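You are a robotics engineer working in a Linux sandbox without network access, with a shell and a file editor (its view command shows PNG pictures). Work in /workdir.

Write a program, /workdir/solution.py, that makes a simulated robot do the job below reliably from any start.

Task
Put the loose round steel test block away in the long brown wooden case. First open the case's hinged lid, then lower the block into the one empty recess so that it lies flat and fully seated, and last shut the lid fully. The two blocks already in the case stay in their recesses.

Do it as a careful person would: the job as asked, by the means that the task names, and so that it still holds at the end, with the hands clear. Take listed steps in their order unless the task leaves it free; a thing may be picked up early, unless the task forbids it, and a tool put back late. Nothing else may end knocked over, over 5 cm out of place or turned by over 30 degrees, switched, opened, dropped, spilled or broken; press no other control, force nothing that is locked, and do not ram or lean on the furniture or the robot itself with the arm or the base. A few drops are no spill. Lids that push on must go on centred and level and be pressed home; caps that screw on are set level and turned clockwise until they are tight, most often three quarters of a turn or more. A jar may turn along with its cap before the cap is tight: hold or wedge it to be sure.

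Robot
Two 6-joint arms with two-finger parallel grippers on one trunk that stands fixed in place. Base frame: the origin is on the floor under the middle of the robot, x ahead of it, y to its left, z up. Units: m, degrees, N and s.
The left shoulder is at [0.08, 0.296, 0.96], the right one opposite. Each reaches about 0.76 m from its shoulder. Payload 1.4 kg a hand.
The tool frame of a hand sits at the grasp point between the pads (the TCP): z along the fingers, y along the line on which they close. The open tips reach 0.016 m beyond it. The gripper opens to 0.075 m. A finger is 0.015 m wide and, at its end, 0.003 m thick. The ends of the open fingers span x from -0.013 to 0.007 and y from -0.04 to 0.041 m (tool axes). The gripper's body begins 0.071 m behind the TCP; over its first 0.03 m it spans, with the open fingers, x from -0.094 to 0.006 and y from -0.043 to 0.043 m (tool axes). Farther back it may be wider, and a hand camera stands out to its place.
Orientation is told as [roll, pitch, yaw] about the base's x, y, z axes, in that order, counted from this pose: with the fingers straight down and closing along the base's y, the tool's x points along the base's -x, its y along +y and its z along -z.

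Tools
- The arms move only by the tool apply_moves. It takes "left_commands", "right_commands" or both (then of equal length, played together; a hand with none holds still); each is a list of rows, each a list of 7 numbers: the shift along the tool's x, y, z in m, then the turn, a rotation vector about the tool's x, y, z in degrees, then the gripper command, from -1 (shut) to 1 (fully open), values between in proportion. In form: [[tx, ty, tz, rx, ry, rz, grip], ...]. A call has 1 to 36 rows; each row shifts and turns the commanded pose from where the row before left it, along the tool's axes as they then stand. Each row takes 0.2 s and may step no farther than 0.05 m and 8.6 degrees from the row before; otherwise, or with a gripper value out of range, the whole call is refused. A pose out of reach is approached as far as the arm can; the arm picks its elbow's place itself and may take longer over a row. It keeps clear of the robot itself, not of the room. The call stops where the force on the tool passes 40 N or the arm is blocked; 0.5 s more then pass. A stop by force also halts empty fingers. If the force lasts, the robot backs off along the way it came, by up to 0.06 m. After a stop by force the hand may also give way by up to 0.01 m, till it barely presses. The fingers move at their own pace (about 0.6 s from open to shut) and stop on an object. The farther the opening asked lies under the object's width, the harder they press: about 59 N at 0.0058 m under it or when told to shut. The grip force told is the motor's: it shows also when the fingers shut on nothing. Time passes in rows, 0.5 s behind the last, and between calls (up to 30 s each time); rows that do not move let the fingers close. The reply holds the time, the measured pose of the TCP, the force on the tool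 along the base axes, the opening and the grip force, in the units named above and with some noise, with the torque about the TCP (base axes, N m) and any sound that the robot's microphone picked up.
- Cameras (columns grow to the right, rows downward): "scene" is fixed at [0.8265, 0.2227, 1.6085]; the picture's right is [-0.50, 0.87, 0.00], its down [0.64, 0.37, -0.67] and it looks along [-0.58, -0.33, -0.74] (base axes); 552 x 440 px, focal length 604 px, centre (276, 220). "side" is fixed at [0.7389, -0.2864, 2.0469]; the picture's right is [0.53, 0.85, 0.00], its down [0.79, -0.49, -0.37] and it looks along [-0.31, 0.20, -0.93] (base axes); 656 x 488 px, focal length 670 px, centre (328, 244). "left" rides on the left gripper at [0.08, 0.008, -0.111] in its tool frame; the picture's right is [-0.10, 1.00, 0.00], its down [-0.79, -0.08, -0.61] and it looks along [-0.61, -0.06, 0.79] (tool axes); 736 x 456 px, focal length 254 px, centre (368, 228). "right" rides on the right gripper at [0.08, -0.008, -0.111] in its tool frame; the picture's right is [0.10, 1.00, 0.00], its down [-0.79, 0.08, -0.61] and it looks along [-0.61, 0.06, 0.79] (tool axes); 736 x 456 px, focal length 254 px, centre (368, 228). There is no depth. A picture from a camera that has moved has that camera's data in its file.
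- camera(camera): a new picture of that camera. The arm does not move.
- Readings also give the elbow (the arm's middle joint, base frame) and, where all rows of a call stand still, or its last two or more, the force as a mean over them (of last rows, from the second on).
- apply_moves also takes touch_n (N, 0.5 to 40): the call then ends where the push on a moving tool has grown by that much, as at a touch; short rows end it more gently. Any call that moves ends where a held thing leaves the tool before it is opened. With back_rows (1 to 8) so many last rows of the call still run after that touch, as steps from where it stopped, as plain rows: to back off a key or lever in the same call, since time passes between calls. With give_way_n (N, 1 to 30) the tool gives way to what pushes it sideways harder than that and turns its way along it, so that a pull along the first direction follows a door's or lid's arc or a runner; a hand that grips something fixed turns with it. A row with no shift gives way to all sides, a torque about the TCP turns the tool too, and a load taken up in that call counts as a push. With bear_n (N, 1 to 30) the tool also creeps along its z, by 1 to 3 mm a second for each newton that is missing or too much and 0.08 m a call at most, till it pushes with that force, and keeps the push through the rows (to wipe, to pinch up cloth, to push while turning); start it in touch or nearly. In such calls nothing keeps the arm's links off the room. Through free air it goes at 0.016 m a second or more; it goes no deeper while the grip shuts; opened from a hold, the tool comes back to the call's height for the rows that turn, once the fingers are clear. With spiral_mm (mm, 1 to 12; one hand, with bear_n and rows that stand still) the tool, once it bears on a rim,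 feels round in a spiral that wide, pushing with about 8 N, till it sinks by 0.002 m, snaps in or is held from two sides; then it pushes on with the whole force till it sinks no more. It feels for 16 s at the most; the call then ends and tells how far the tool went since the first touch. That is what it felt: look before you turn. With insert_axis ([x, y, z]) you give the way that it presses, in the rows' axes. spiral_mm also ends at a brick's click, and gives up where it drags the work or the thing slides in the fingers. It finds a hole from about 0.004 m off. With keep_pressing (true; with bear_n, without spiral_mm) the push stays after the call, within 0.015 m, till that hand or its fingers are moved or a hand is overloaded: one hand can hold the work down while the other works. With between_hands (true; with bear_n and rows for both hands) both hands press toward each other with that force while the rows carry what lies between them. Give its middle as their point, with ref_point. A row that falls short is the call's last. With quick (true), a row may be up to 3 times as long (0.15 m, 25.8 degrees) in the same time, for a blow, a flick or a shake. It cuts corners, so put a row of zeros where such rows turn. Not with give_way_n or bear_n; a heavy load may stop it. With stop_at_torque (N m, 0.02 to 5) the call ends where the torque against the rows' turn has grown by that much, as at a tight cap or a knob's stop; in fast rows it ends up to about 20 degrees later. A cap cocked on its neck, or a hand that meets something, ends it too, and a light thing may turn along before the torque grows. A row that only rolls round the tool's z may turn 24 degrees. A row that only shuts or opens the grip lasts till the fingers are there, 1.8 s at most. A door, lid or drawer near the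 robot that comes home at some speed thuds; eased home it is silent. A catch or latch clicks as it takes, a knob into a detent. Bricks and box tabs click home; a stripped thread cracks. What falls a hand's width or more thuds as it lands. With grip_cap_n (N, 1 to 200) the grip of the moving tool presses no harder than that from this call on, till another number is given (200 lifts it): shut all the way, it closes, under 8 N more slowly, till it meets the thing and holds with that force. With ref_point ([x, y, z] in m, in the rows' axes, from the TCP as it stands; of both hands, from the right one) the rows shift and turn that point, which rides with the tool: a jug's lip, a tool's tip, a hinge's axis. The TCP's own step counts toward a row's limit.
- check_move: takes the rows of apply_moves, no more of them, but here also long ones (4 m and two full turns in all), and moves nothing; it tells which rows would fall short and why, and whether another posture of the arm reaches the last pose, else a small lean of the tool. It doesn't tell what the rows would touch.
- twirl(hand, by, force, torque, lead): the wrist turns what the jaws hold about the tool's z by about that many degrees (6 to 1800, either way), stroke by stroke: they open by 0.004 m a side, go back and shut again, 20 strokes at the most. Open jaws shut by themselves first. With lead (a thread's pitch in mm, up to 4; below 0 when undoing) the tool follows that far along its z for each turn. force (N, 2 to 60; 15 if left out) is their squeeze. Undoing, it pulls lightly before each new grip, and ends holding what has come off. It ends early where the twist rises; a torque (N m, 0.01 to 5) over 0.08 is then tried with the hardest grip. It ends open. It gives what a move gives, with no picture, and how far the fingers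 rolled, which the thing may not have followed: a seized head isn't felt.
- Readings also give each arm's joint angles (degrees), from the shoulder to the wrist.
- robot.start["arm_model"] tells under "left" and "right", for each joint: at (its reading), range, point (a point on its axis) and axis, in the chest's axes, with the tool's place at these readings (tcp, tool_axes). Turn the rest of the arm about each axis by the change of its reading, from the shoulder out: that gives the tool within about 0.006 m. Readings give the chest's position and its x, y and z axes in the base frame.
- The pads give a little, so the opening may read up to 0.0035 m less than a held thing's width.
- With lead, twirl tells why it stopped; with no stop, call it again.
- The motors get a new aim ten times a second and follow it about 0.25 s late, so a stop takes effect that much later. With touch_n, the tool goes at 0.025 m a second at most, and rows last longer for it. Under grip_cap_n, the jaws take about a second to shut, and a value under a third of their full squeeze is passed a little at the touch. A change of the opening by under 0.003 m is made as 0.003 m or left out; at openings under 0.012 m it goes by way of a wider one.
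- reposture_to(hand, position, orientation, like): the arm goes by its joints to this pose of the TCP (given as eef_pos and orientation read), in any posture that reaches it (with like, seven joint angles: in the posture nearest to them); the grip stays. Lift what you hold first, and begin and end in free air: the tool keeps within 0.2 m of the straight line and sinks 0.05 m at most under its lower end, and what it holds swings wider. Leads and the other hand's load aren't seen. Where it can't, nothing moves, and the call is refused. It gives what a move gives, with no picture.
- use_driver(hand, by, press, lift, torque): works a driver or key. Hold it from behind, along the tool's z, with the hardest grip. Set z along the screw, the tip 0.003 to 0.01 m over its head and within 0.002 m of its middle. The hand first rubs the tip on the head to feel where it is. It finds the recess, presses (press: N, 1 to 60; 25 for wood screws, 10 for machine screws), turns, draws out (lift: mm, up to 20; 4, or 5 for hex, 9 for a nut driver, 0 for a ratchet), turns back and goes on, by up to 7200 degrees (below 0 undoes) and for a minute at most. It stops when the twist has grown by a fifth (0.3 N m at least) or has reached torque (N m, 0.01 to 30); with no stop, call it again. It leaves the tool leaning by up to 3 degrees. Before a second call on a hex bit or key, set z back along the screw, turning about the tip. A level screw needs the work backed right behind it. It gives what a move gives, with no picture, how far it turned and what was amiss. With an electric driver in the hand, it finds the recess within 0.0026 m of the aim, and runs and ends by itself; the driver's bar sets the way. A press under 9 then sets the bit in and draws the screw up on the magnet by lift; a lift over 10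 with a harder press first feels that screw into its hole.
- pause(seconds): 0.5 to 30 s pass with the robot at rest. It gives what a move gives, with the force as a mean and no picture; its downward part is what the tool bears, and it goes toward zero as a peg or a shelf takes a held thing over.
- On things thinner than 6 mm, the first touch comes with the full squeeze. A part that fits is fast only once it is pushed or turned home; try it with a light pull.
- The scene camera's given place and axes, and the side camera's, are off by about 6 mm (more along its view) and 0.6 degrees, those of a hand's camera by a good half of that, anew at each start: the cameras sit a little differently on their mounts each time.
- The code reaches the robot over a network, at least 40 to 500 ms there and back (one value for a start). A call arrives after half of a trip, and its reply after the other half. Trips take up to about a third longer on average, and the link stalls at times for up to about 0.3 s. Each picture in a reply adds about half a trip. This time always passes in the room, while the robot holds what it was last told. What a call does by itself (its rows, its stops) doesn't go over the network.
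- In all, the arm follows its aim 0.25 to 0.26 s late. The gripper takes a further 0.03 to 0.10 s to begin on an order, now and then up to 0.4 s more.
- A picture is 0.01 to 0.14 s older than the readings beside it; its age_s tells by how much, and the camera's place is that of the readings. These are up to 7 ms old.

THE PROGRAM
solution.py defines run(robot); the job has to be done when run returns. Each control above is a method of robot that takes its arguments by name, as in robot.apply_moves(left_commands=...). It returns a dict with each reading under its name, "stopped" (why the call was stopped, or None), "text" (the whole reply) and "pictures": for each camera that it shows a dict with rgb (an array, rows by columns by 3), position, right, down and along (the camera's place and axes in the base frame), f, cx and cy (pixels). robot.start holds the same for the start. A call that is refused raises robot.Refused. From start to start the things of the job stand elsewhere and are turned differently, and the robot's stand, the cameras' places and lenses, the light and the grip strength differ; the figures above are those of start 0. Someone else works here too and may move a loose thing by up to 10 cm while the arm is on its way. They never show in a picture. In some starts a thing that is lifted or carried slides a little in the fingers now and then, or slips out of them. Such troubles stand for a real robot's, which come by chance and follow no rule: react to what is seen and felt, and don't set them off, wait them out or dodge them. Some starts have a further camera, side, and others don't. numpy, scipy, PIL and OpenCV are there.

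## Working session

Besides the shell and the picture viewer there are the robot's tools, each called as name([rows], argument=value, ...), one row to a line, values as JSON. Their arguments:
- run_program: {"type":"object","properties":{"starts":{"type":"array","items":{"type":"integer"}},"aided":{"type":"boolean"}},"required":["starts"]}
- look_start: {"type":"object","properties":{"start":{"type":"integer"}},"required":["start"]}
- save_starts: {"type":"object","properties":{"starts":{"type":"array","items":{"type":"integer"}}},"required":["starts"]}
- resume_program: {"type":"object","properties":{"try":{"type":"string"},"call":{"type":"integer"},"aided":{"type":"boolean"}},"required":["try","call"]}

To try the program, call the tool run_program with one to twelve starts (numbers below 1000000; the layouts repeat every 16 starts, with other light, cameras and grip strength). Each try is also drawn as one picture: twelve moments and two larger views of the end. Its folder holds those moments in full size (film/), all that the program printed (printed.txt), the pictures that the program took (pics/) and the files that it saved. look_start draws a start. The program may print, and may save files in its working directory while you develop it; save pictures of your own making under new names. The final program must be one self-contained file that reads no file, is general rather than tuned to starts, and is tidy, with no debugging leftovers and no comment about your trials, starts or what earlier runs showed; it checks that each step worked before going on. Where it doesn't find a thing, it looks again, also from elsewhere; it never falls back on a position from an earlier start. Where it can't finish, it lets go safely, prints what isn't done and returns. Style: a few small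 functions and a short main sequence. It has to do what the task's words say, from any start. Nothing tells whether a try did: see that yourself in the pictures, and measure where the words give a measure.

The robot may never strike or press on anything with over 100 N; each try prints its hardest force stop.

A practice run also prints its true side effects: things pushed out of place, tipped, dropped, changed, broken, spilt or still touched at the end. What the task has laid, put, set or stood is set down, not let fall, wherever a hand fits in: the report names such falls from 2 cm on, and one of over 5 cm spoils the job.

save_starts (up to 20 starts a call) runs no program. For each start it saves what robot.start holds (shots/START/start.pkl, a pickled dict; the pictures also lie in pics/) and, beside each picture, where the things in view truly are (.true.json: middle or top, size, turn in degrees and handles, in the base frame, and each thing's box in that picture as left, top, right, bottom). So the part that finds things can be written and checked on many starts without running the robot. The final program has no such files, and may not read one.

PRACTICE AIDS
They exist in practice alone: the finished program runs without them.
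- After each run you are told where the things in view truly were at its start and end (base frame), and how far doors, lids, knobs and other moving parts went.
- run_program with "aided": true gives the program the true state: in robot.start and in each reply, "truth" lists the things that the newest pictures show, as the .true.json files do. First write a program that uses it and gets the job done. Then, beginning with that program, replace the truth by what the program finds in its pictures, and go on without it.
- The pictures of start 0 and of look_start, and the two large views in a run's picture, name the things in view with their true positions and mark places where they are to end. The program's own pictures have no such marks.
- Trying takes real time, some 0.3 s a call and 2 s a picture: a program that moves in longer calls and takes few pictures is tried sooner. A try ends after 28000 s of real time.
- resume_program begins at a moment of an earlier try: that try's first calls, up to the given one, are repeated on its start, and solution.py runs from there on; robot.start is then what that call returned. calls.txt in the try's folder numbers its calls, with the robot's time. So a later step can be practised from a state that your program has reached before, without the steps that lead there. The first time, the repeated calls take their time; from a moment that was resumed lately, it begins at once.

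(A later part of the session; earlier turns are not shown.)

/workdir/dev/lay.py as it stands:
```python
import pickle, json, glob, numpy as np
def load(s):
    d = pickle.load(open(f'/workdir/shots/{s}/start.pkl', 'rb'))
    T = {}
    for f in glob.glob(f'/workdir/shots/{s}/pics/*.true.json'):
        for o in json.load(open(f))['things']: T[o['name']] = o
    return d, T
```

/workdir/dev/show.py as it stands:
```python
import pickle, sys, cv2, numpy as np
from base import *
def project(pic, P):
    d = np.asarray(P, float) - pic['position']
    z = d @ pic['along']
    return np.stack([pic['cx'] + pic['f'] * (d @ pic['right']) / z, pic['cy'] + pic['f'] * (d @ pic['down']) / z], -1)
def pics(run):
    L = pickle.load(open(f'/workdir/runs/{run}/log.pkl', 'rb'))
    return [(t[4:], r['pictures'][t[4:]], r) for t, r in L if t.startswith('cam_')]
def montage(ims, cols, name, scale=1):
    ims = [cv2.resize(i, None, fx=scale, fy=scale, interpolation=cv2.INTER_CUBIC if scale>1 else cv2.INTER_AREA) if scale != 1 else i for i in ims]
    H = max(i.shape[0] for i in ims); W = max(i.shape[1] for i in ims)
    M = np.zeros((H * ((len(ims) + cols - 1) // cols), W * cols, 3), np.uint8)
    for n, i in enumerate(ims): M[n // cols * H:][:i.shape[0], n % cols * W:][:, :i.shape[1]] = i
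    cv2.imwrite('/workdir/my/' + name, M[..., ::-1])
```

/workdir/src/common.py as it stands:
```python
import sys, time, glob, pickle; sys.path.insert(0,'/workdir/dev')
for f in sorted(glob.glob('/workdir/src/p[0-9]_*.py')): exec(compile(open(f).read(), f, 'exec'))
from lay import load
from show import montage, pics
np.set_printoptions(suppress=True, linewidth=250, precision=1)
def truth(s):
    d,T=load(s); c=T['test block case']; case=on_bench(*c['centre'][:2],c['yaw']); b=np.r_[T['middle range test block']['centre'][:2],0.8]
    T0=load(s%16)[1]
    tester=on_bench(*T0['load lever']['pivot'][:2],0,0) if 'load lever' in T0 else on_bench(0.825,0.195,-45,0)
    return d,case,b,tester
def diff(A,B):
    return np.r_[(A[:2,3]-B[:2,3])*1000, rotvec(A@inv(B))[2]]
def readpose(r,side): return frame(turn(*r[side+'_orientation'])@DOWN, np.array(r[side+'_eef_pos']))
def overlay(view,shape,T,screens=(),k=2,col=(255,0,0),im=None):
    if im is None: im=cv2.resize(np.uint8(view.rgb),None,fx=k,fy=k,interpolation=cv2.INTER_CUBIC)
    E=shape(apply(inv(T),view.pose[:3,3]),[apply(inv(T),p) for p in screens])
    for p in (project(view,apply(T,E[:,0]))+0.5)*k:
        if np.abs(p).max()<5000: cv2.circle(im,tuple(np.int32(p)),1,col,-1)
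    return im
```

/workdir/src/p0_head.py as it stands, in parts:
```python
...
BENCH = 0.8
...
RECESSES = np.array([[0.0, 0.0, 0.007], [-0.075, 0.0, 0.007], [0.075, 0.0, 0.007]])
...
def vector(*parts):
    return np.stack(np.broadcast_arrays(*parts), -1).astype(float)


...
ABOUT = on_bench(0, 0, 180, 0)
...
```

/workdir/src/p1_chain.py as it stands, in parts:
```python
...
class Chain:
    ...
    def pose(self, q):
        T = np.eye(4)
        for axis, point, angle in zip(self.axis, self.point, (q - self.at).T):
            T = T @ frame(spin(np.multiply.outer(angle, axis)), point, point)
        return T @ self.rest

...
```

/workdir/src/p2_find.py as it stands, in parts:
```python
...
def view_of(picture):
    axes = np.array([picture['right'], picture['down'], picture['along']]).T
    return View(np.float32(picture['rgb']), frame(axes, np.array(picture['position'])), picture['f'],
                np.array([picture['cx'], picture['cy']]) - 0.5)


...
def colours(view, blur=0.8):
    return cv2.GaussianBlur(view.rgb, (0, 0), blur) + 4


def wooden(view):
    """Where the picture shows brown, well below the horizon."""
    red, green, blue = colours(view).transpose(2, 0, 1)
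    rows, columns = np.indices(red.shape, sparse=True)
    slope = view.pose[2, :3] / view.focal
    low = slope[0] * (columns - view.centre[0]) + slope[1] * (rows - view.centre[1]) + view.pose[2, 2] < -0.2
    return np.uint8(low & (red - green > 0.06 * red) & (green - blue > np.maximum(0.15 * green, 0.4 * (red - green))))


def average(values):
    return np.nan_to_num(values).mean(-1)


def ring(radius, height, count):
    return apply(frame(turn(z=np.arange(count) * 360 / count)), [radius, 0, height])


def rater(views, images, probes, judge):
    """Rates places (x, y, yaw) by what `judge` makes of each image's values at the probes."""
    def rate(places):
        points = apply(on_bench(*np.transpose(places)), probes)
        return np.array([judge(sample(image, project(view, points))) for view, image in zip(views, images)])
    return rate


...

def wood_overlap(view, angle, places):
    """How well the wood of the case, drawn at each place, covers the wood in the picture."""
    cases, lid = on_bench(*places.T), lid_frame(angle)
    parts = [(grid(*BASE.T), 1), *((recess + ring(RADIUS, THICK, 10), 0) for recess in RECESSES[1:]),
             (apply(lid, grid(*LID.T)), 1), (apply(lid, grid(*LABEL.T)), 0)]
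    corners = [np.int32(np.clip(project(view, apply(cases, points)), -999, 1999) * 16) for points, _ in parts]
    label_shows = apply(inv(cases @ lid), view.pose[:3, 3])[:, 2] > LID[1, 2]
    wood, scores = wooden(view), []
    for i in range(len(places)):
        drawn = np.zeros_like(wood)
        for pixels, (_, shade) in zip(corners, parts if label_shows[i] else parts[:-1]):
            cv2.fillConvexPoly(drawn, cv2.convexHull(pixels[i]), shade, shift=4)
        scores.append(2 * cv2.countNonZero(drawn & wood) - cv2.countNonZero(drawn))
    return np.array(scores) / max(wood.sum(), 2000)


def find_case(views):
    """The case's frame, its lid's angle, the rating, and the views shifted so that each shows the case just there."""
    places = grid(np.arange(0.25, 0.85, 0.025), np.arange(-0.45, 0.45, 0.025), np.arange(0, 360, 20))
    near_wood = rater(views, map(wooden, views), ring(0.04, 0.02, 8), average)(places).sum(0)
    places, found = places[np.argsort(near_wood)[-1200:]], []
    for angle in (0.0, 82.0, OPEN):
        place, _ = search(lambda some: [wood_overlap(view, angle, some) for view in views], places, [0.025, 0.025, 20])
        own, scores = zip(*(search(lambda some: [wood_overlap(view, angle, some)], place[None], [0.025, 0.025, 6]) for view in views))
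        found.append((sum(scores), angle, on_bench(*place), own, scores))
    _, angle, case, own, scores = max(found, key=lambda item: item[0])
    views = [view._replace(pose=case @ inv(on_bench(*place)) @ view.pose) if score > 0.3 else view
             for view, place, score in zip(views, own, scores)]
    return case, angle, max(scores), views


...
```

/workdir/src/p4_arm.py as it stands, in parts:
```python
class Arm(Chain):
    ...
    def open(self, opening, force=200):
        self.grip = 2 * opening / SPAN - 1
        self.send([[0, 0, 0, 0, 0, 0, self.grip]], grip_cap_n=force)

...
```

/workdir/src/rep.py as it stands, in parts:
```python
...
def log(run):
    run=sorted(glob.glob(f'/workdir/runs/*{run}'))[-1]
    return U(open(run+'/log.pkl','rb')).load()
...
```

View /workdir/my/rep.png

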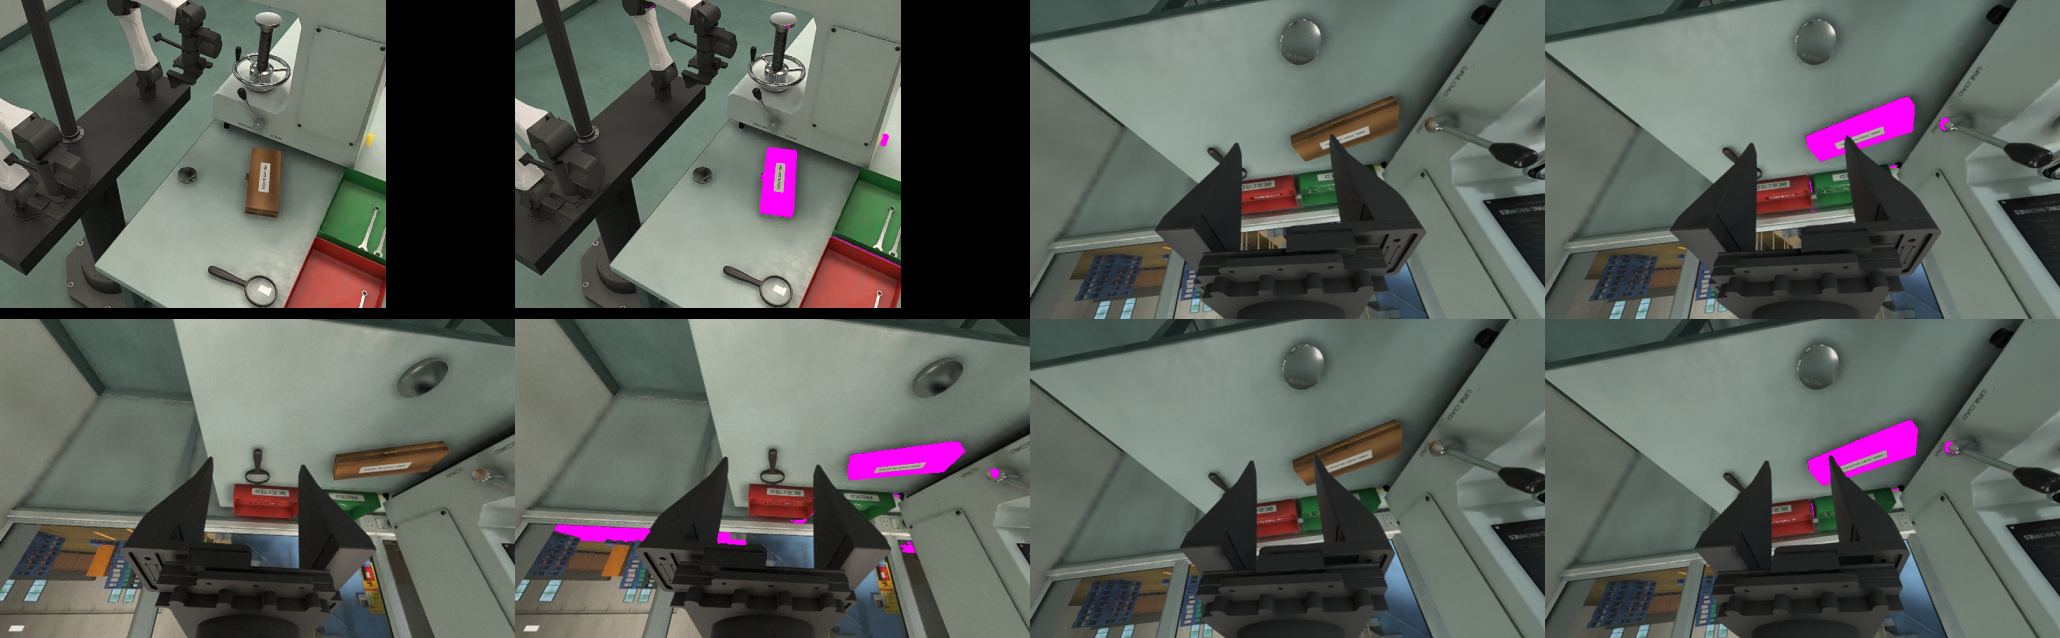

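```bash
cd /workdir/src; cat > t_w2.py <<'E'
exec(open('common.py').read())
from rep import log
ims=[]
for d,n in ((log('023_start212')[0][1],'side'),(load(24)[0],'side'),(load(31)[0],'scene'),(load(39)[0],'scene')):
    v=view_of(d['pictures'][n]); im=np.uint8(v.rgb); m=im.copy(); m[wooden(v)>0]=(255,0,255); ims+= [im,m]
montage(ims,4,'rep.png',0.7)
E
python3 t_w2.py; cat > t_sv.py <<'E'
exec(open('common.py').read())
from rep import log
for run in [p.split('/')[-1] for p in sorted(glob.glob('/workdir/runs/02[4-9]_start*'))][int(sys.argv[1])::2]:
    L=log(run); views=[]; out=[]; last=None; st=L[0][1]
    for i,(k,r) in enumerate(L):
        if k=='cam_scene': views=[view_of(r['pictures']['scene'])]
        if k=='cam_side': views.append(view_of(r['pictures']['side']))
        if k in('cam_left','cam_right'): last=view_of(r['pictures'][k[4:]])
        if k=='note' and r.startswith('find_case'):
            if views and getattr(views[0],'x',0)==0 and seen is views: views.append(last)
            seen=views; old=float(r.split()[-1])
            if old<0.62:
                c,a,s,_=find_case(views); out.append(f'{len(views)}v {r.split()[-2][:-2]}:{old}->{a:.0f}:{s:.2f}')
        if k=='start': seen=None
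    if out: print(run,' | '.join(out),flush=True)
E
(python3 t_sv.py 0 > o1.txt & python3 t_sv.py 1 > o2.txt; wait); cat o1.txt o2.txt | cut -c1-260
```

```text
024_start326 1v 105:0.51->105:0.57 | 2v 105:0.51->105:0.76 | 3v 105:0.51->105:0.76
025_start324 1v 105:0.6->105:0.60
026_start407 2v 105:0.56->105:0.56 | 3v 105:0.56->105:0.56
028_start452 1v 0:0.53->0:0.87 | 2v 0:0.53->0:0.87 | 3v 0:0.53->0:0.87 | 1v 0:0.53->0:0.87 | 2v 0:0.53->0:0.87 | 3v 0:0.53->0:0.87 | 1v 105:0.61->105:0.88 | 1v 105:0.53->105:0.79 | 2v 105:0.53->105:0.78 | 3v 105:0.53->105:0.78 | 1v 0:0.54->0:0.87 | 2v 0:0.54->
028_start456 1v 105:0.55->105:0.59
024_start321 1v 105:0.3->105:0.30
025_start325 1v 105:0.57->105:0.64
025_start331 1v 105:0.57->105:0.57 | 2v 105:0.57->105:0.68 | 3v 105:0.57->105:0.68
025_start335 1v 105:0.48->105:0.48 | 2v 105:0.58->105:0.66
028_start451 1v 105:0.44->105:0.44
```

View /workdir/my/rep.png

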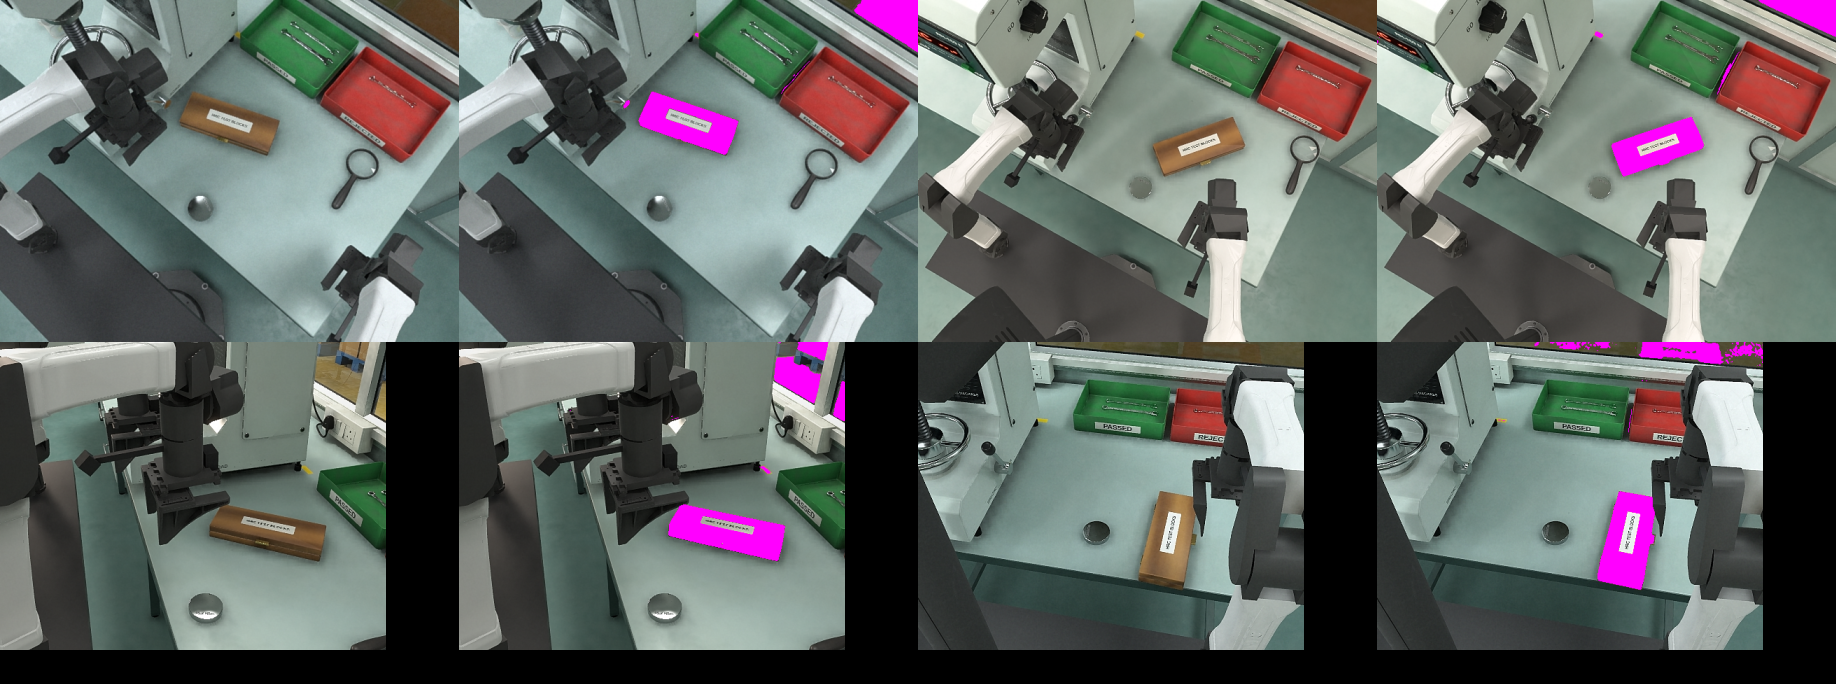

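```bash
cd /workdir/src; python3 - <<'E'
s=open('p2_find.py').read()
a=s.index('def wooden(view)'); b=s.index('def average(')
s=s[:a]+'''def wooden(view):
    """Where the picture shows brown within the robot's reach."""
    red, green, blue = colours(view).transpose(2, 0, 1)
    rows, columns = np.indices(red.shape)
    eye, rays = view.pose[:3, 3], vector(columns - view.centre[0], rows - view.centre[1], view.focal) @ view.pose[:3, :3].T
    reach = norm(eye[:2] + rays[..., :2] * (BENCH + 0.08 - eye[2]) / np.minimum(rays[..., 2:], -1), axis=-1)
    return np.uint8((reach < 0.95) & (red - green > 0.06 * red) & (green - blue > np.maximum(0.15 * green, 0.4 * (red - green))))


'''+s[b:]
s=s.replace("def wood_overlap(view, angle, places):","def wood_overlap(view, wood, angle, places):")
s=s.replace("    wood, scores = wooden(view), []\n","    scores = []\n").replace("for recess in RECESSES[1:])","for recess in RECESSES)")
s=s.replace('''    near_wood = rater(views, map(wooden, views), ring(0.04, 0.02, 8), average)(places).sum(0)
''','''    woods = [wooden(view) for view in views]
    near_wood = rater(views, woods, ring(0.04, 0.02, 8), average)(places).sum(0)
''')
s=s.replace('''        place, _ = search(lambda some: [wood_overlap(view, angle, some) for view in views], places, [0.025, 0.025, 20])
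        own, scores = zip(*(search(lambda some: [wood_overlap(view, angle, some)], place[None], [0.025, 0.025, 6]) for view in views))
''','''        rates = [partial(wood_overlap, view, wood, angle) for view, wood in zip(views, woods)]
        place, _ = search(lambda some: [rate(some) for rate in rates], places, [0.025, 0.025, 20])
        own, scores = zip(*(search(lambda some: [rate(some)], place[None], [0.025, 0.025, 6]) for rate in rates))
''')
open('p2_find.py','w').write(s)
E
python3 t_hue.py | sed -n 7,12p; cat > t_sv2.py <<'E'
exec(open('common.py').read())
from rep import log
import re
_s=search; 
def find(views):
    global search
    rec=[]
    def search(rate,places,steps):
        r=_s(rate,places,steps); rec.append(r[1]); return r
    c,a,s,_=find_case(views); n=len(views)+1
    tot=sorted(sum(rec[i*n+1:i*n+n]) for i in range(3))
    return c,a,s,tot[-1]-tot[-2]
for run in [p.split('/')[-1] for p in sorted(glob.glob('/workdir/runs/02[3-58]_start*'))][int(sys.argv[1])::2]:
    L=log(run); out=[]; state=0.0; seated=False; done=set(); s=int(run.split('start')[1]); case=truth(s%16)[1]
    for i,(k,r) in enumerate(L):
        if k=='note' and r.startswith('lid'): state=float(r.split()[1])
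        if k=='note' and r.startswith('seated True'): seated=True
        if k=='cam_scene' and (state,seated) not in done and not (seated and state==0):
            done.add((state,seated)); c,a,sc,m=find([view_of(r['pictures']['scene'])]); d=diff(c if a or c[:3,1]@case[:3,1]>0 else c@ABOUT,case)
            out.append(f'{state:.0f}{"s"*seated}>{a:.0f} {sc:.2f} m{m:.2f} e{norm(d[:2]):.0f},{d[2]:.0f}')
    print(s,s%16,' | '.join(out),flush=True)
E
(python3 t_sv2.py 0 > o1.txt & python3 t_sv2.py 1 > o2.txt; wait); cat o1.txt o2.txt | sort -k2n | cut -c1-260
```

```text
share
[[  0.74   0.79   0.93   0.94 452.     0.  ]
 [  0.72   0.76   0.96   0.95  17.     1.  ]
 [  0.75   0.77   0.98   0.95  27.     1.  ]
 [  0.74   0.82   1.02   0.95  44.     1.  ]
 [  0.91   0.97   1.15   0.95   2.     1.  ]
320 0 0>0 0.95 m0.46 e11,1 | 105>105 0.86 m0.24 e11,0 | 105s>105 0.93 m0.26 e11,-1
321 1 0>0 0.82 m0.30 e10,-1 | 105>105 0.50 m0.30 e8,0 | 105s>105 0.52 m0.45 e9,0
322 2 0>0 0.89 m0.35 e8,-0 | 105>105 0.80 m0.11 e8,-1 | 105s>105 0.83 m0.12 e8,-1
450 2 0>0 0.91 m0.40 e6,-0 | 105>105 0.80 m0.23 e8,-0 | 105s>105 0.84 m0.27 e6,-0
323 3 0>0 0.92 m0.33 e8,0 | 105>105 0.80 m0.31 e9,-0 | 105s>105 0.81 m0.38 e8,-0
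451 3 0>0 0.93 m0.32 e14,-1 | 105>105 0.54 m0.32 e14,-1 | 105s>105 0.61 m0.48 e14,-1
212 4 0>0 0.95 m0.47 e4,0 | 105>105 0.82 m0.26 e3,0 | 105s>105 0.92 m0.39 e3,0
324 4 0>0 0.92 m0.38 e7,0 | 105>105 0.66 m0.25 e7,0 | 105s>105 0.77 m0.43 e7,0
452 4 0>0 0.88 m0.49 e12,-0 | 105>105 0.80 m0.30 e12,-1 | 105s>105 0.87 m0.33 e14,-1
101 5 0>0 0.96 m0.39 e15,-0 | 105>105 0.75 m0.23 e14,-0 | 105s>105 0.86 m0.37 e14,-0
213 5 0>0 0.94 m0.33 e8,0 | 105>105 0.70 m0.32 e7,0 | 105s>105 0.78 m0.41 e8,0
325 5 0>0 0.95 m0.32 e9,1 | 105>105 0.70 m0.33 e9,0 | 105s>105 0.76 m0.42 e8,0
326 6 0>0 0.94 m0.39 e6,1 | 105>105 0.65 m0.26 e7,-0 | 105s>105 0.76 m0.45 e7,-0
454 6 0>0 0.93 m0.50 e6,-0 | 105>105 0.84 m0.32 e5,-0 | 105s>105 0.91 m0.37 e5,-0
327 7 0>0 0.94 m0.51 e3,-1 | 105>105 0.85 m0.32 e3,-1 | 105s>105 0.93 m0.35 e3,-1
328 8 0>0 0.96 m0.30 e11,2 | 105>105 0.83 m0.31 e11,1 | 105s>105 0.89 m0.37 e11,1
456 8 0>0 0.94 m0.40 e12,1 | 105>105 0.67 m0.26 e11,0 | 105s>105 0.77 m0.44 e11,-1
329 9 0>0 0.92 m0.50 e5,-0 | 105>105 0.81 m0.28 e5,-1 | 105s>105 0.89 m0.32 e5,-1
202 10 0>0 0.90 m0.26 e11,1 | 82>82 0.76 m0.14 e12,-0 | 105>105 0.83 m0.11 e11,-0 | 105s>105 0.85 m0.12 e11,-0
218 10 0>0 0.95 m0.39 e20,1 | 105>105 0.85 m0.23 e19,1 | 105s>105 0.91 m0.25 e19,1
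330 10 0>0 0.92 m0.49 e7,1 | 78>82 0.69 m0.28 e4,1 | 105>105 0.78 m0.22 e7,-1 | 105s>105 0.86 m0.28 e7,-1
331 11 0>0 0.90 m0.40 e11,-0 | 105>105 0.64 m0.27 e9,-1 | 105s>105 0.73 m0.43 e9,-1
459 11 0>0 0.96 m0.39 e11,-0 | 105>105 0.82 m0.35 e12,-1 | 105s>105 0.87 m0.40 e11,-1
332 12 0>0 0.86 m0.42 e16,-1 | 105>105 0.74 m0.16 e15,-1 | 105s>105 0.80 m0.24 e15,-1
221 13 0>0 0.90 m0.43 e7,-0 | 105>105 0.77 m0.23 e7,0 | 105s>105 0.81 m0.25 e7,0
333 13 0>0 0.93 m0.50 e2,1 | 105>105 0.83 m0.29 e3,-1 | 105s>105 0.90 m0.33 e4,0
334 14 0>0 0.96 m0.38 e8,0 | 105>105 0.86 m0.26 e11,0 | 105s>105 0.91 m0.28 e10,-0
335 15 0>0 0.84 m0.38 e11,1 | 105>105 0.61 m0.25 e11,-0 | 105s>105 0.69 m0.43 e11,0
```

```bash
cd /workdir/src; ls -la; cat build.sh; wc -l p*.py dbg.py
```

```text
total 392
drwxr-xr-x  2 agent agent  4096 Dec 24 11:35 .
drwxr-xr-x 10 agent agent  4096 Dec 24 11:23 ..
-rw-r--r--  1 agent agent  1654 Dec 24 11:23 brief.py
-rw-r--r--  1 agent agent   257 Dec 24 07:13 build.sh
-rw-r--r--  1 agent agent  1150 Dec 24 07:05 common.py
-rw-r--r--  1 agent agent   266 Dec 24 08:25 data.py
-rw-r--r--  1 agent agent  3614 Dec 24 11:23 dbg.py
-rw-r--r--  1 agent agent   702 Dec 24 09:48 fits.py
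-rw-r--r--  1 agent agent   753 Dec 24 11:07 hook1.py
-rw-r--r--  1 agent agent   644 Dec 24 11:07 hook2.py
-rw-r--r--  1 agent agent   165 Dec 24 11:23 hook3.py
-rw-r--r--  1 agent agent  1179 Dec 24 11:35 o1.txt
-rw-r--r--  1 agent agent  1178 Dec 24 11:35 o2.txt
-rw-r--r--  1 agent agent  7872 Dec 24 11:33 old_p2.txt
-rw-r--r--  1 agent agent  1084 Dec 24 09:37 oldfit.py
-rw-r--r--  1 agent agent  5445 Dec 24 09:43 oldfit2.py
-rw-r--r--  1 agent agent  4665 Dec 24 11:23 p0_head.py
-rw-r--r--  1 agent agent  4607 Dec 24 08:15 p1_chain.py
-rw-r--r--  1 agent agent  8330 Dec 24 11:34 p2_find.py
-rw-r--r--  1 agent agent  5818 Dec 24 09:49 p3_fit.py
-rw-r--r--  1 agent agent  5829 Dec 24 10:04 p4_arm.py
-rw-r--r--  1 agent agent  6130 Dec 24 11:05 p5_plan.py
-rw-r--r--  1 agent agent 11826 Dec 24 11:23 p6_job.py
-rw-r--r--  1 agent agent  1436 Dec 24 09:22 rep.py
-rw-r--r--  1 agent agent   874 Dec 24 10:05 t_ang.py
-rw-r--r--  1 agent agent   611 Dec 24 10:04 t_angles.py
-rw-r--r--  1 agent agent   874 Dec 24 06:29 t_balls.py
-rw-r--r--  1 agent agent  1448 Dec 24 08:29 t_blk.py
-rw-r--r--  1 agent agent   983 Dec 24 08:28 t_blk2.py
-rw-r--r--  1 agent agent  1461 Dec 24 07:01 t_block.py
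-rw-r--r--  1 agent agent   339 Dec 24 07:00 t_block2.py
-rw-r--r--  1 agent agent  1182 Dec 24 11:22 t_brass.py
-rw-r--r--  1 agent agent   746 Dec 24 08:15 t_carry.py
-rw-r--r--  1 agent agent   771 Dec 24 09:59 t_cart.py
-rw-r--r--  1 agent agent  1431 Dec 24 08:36 t_case.py
-rw-r--r--  1 agent agent  1148 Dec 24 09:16 t_conv0.py
-rw-r--r--  1 agent agent  1385 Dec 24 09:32 t_conv1.py
-rw-r--r--  1 agent agent  1980 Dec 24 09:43 t_conv2.py
-rw-r--r--  1 agent agent  3201 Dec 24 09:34 t_conv3.py
-rw-r--r--  1 agent agent   998 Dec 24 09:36 t_conv4.py
-rw-r--r--  1 agent agent   834 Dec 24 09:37 t_conv5.py
-rw-r--r--  1 agent agent  1342 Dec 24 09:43 t_conv6.py
-rw-r--r--  1 agent agent   850 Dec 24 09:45 t_conv7.py
-rw-r--r--  1 agent agent  2511 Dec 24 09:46 t_conv8.py
-rw-r--r--  1 agent agent   403 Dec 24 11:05 t_cy.py
-rw-r--r--  1 agent agent   734 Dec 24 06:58 t_find.py
-rw-r--r--  1 agent agent   676 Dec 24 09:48 t_fing.py
-rw-r--r--  1 agent agent  1130 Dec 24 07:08 t_fit.py
-rw-r--r--  1 agent agent  1501 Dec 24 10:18 t_held.py
-rw-r--r--  1 agent agent   748 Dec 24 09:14 t_home.py
-rw-r--r--  1 agent agent  1226 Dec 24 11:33 t_hue.py
-rw-r--r--  1 agent agent  1369 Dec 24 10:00 t_lag.py
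-rw-r--r--  1 agent agent  1200 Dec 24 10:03 t_lag2.py
-rw-r--r--  1 agent agent  1161 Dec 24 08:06 t_lev.py
-rw-r--r--  1 agent agent   917 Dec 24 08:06 t_lev2.py
-rw-r--r--  1 agent agent   235 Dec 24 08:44 t_m.py
-rw-r--r--  1 agent agent   859 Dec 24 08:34 t_m2.py
-rw-r--r--  1 agent agent   920 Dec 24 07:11 t_p10.py
-rw-r--r--  1 agent agent  1207 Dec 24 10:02 t_pinch.py
-rw-r--r--  1 agent agent  1402 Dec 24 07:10 t_plan.py
-rw-r--r--  1 agent agent   808 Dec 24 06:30 t_plan2.py
-rw-r--r--  1 agent agent   791 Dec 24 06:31 t_plan3.py
-rw-r--r--  1 agent agent  1081 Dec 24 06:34 t_plan4.py
-rw-r--r--  1 agent agent  1056 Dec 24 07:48 t_play.py
-rw-r--r--  1 agent agent  1411 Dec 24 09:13 t_reach.py
-rw-r--r--  1 agent agent   969 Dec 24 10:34 t_reach2.py
-rw-r--r--  1 agent agent   619 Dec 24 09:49 t_rec.py
-rw-r--r--  1 agent agent   623 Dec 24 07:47 t_rng.py
-rw-r--r--  1 agent agent  1036 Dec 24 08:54 t_s10.py
-rw-r--r--  1 agent agent   611 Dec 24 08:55 t_s10b.py
-rw-r--r--  1 agent agent   892 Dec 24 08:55 t_s10c.py
-rw-r--r--  1 agent agent   572 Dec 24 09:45 t_stat.py
-rw-r--r--  1 agent agent   879 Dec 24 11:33 t_sv.py
-rw-r--r--  1 agent agent  1127 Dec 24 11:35 t_sv2.py
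-rw-r--r--  1 agent agent   476 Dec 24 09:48 t_sw.py
-rw-r--r--  1 agent agent  1077 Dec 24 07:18 t_tab.py
-rw-r--r--  1 agent agent   679 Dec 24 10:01 t_tabsize.py
-rw-r--r--  1 agent agent   391 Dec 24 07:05 t_tester.py
-rw-r--r--  1 agent agent   603 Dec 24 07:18 t_track.py
-rw-r--r--  1 agent agent   606 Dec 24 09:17 t_v.py
-rw-r--r--  1 agent agent   867 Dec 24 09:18 t_v2.py
-rw-r--r--  1 agent agent   296 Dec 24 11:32 t_w.py
-rw-r--r--  1 agent agent   308 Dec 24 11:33 t_w2.py
-rw-r--r--  1 agent agent  1221 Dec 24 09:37 t_wood.py
-rw-r--r--  1 agent agent   324 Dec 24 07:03 x_collect.py
-rw-r--r--  1 agent agent  1774 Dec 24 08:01 x_swing.py
-rw-r--r--  1 agent agent   606 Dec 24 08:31 zoom.py
cd /workdir/src; cat p[0-9]_*.py dbg.py > ../solution.py; [ "$1" = noside ] && sed -i 's/^NOSIDE = False/NOSIDE = True/' ../solution.py; python3 -m pyflakes ../solution.py 2>/dev/null; python3 -c "import sys; sys.path.insert(0,'/workdir'); import solution"
  125 p0_head.py
   80 p1_chain.py
  158 p2_find.py
  110 p3_fit.py
  117 p4_arm.py
  103 p5_plan.py
  282 p6_job.py
   67 dbg.py
 1042 total
```

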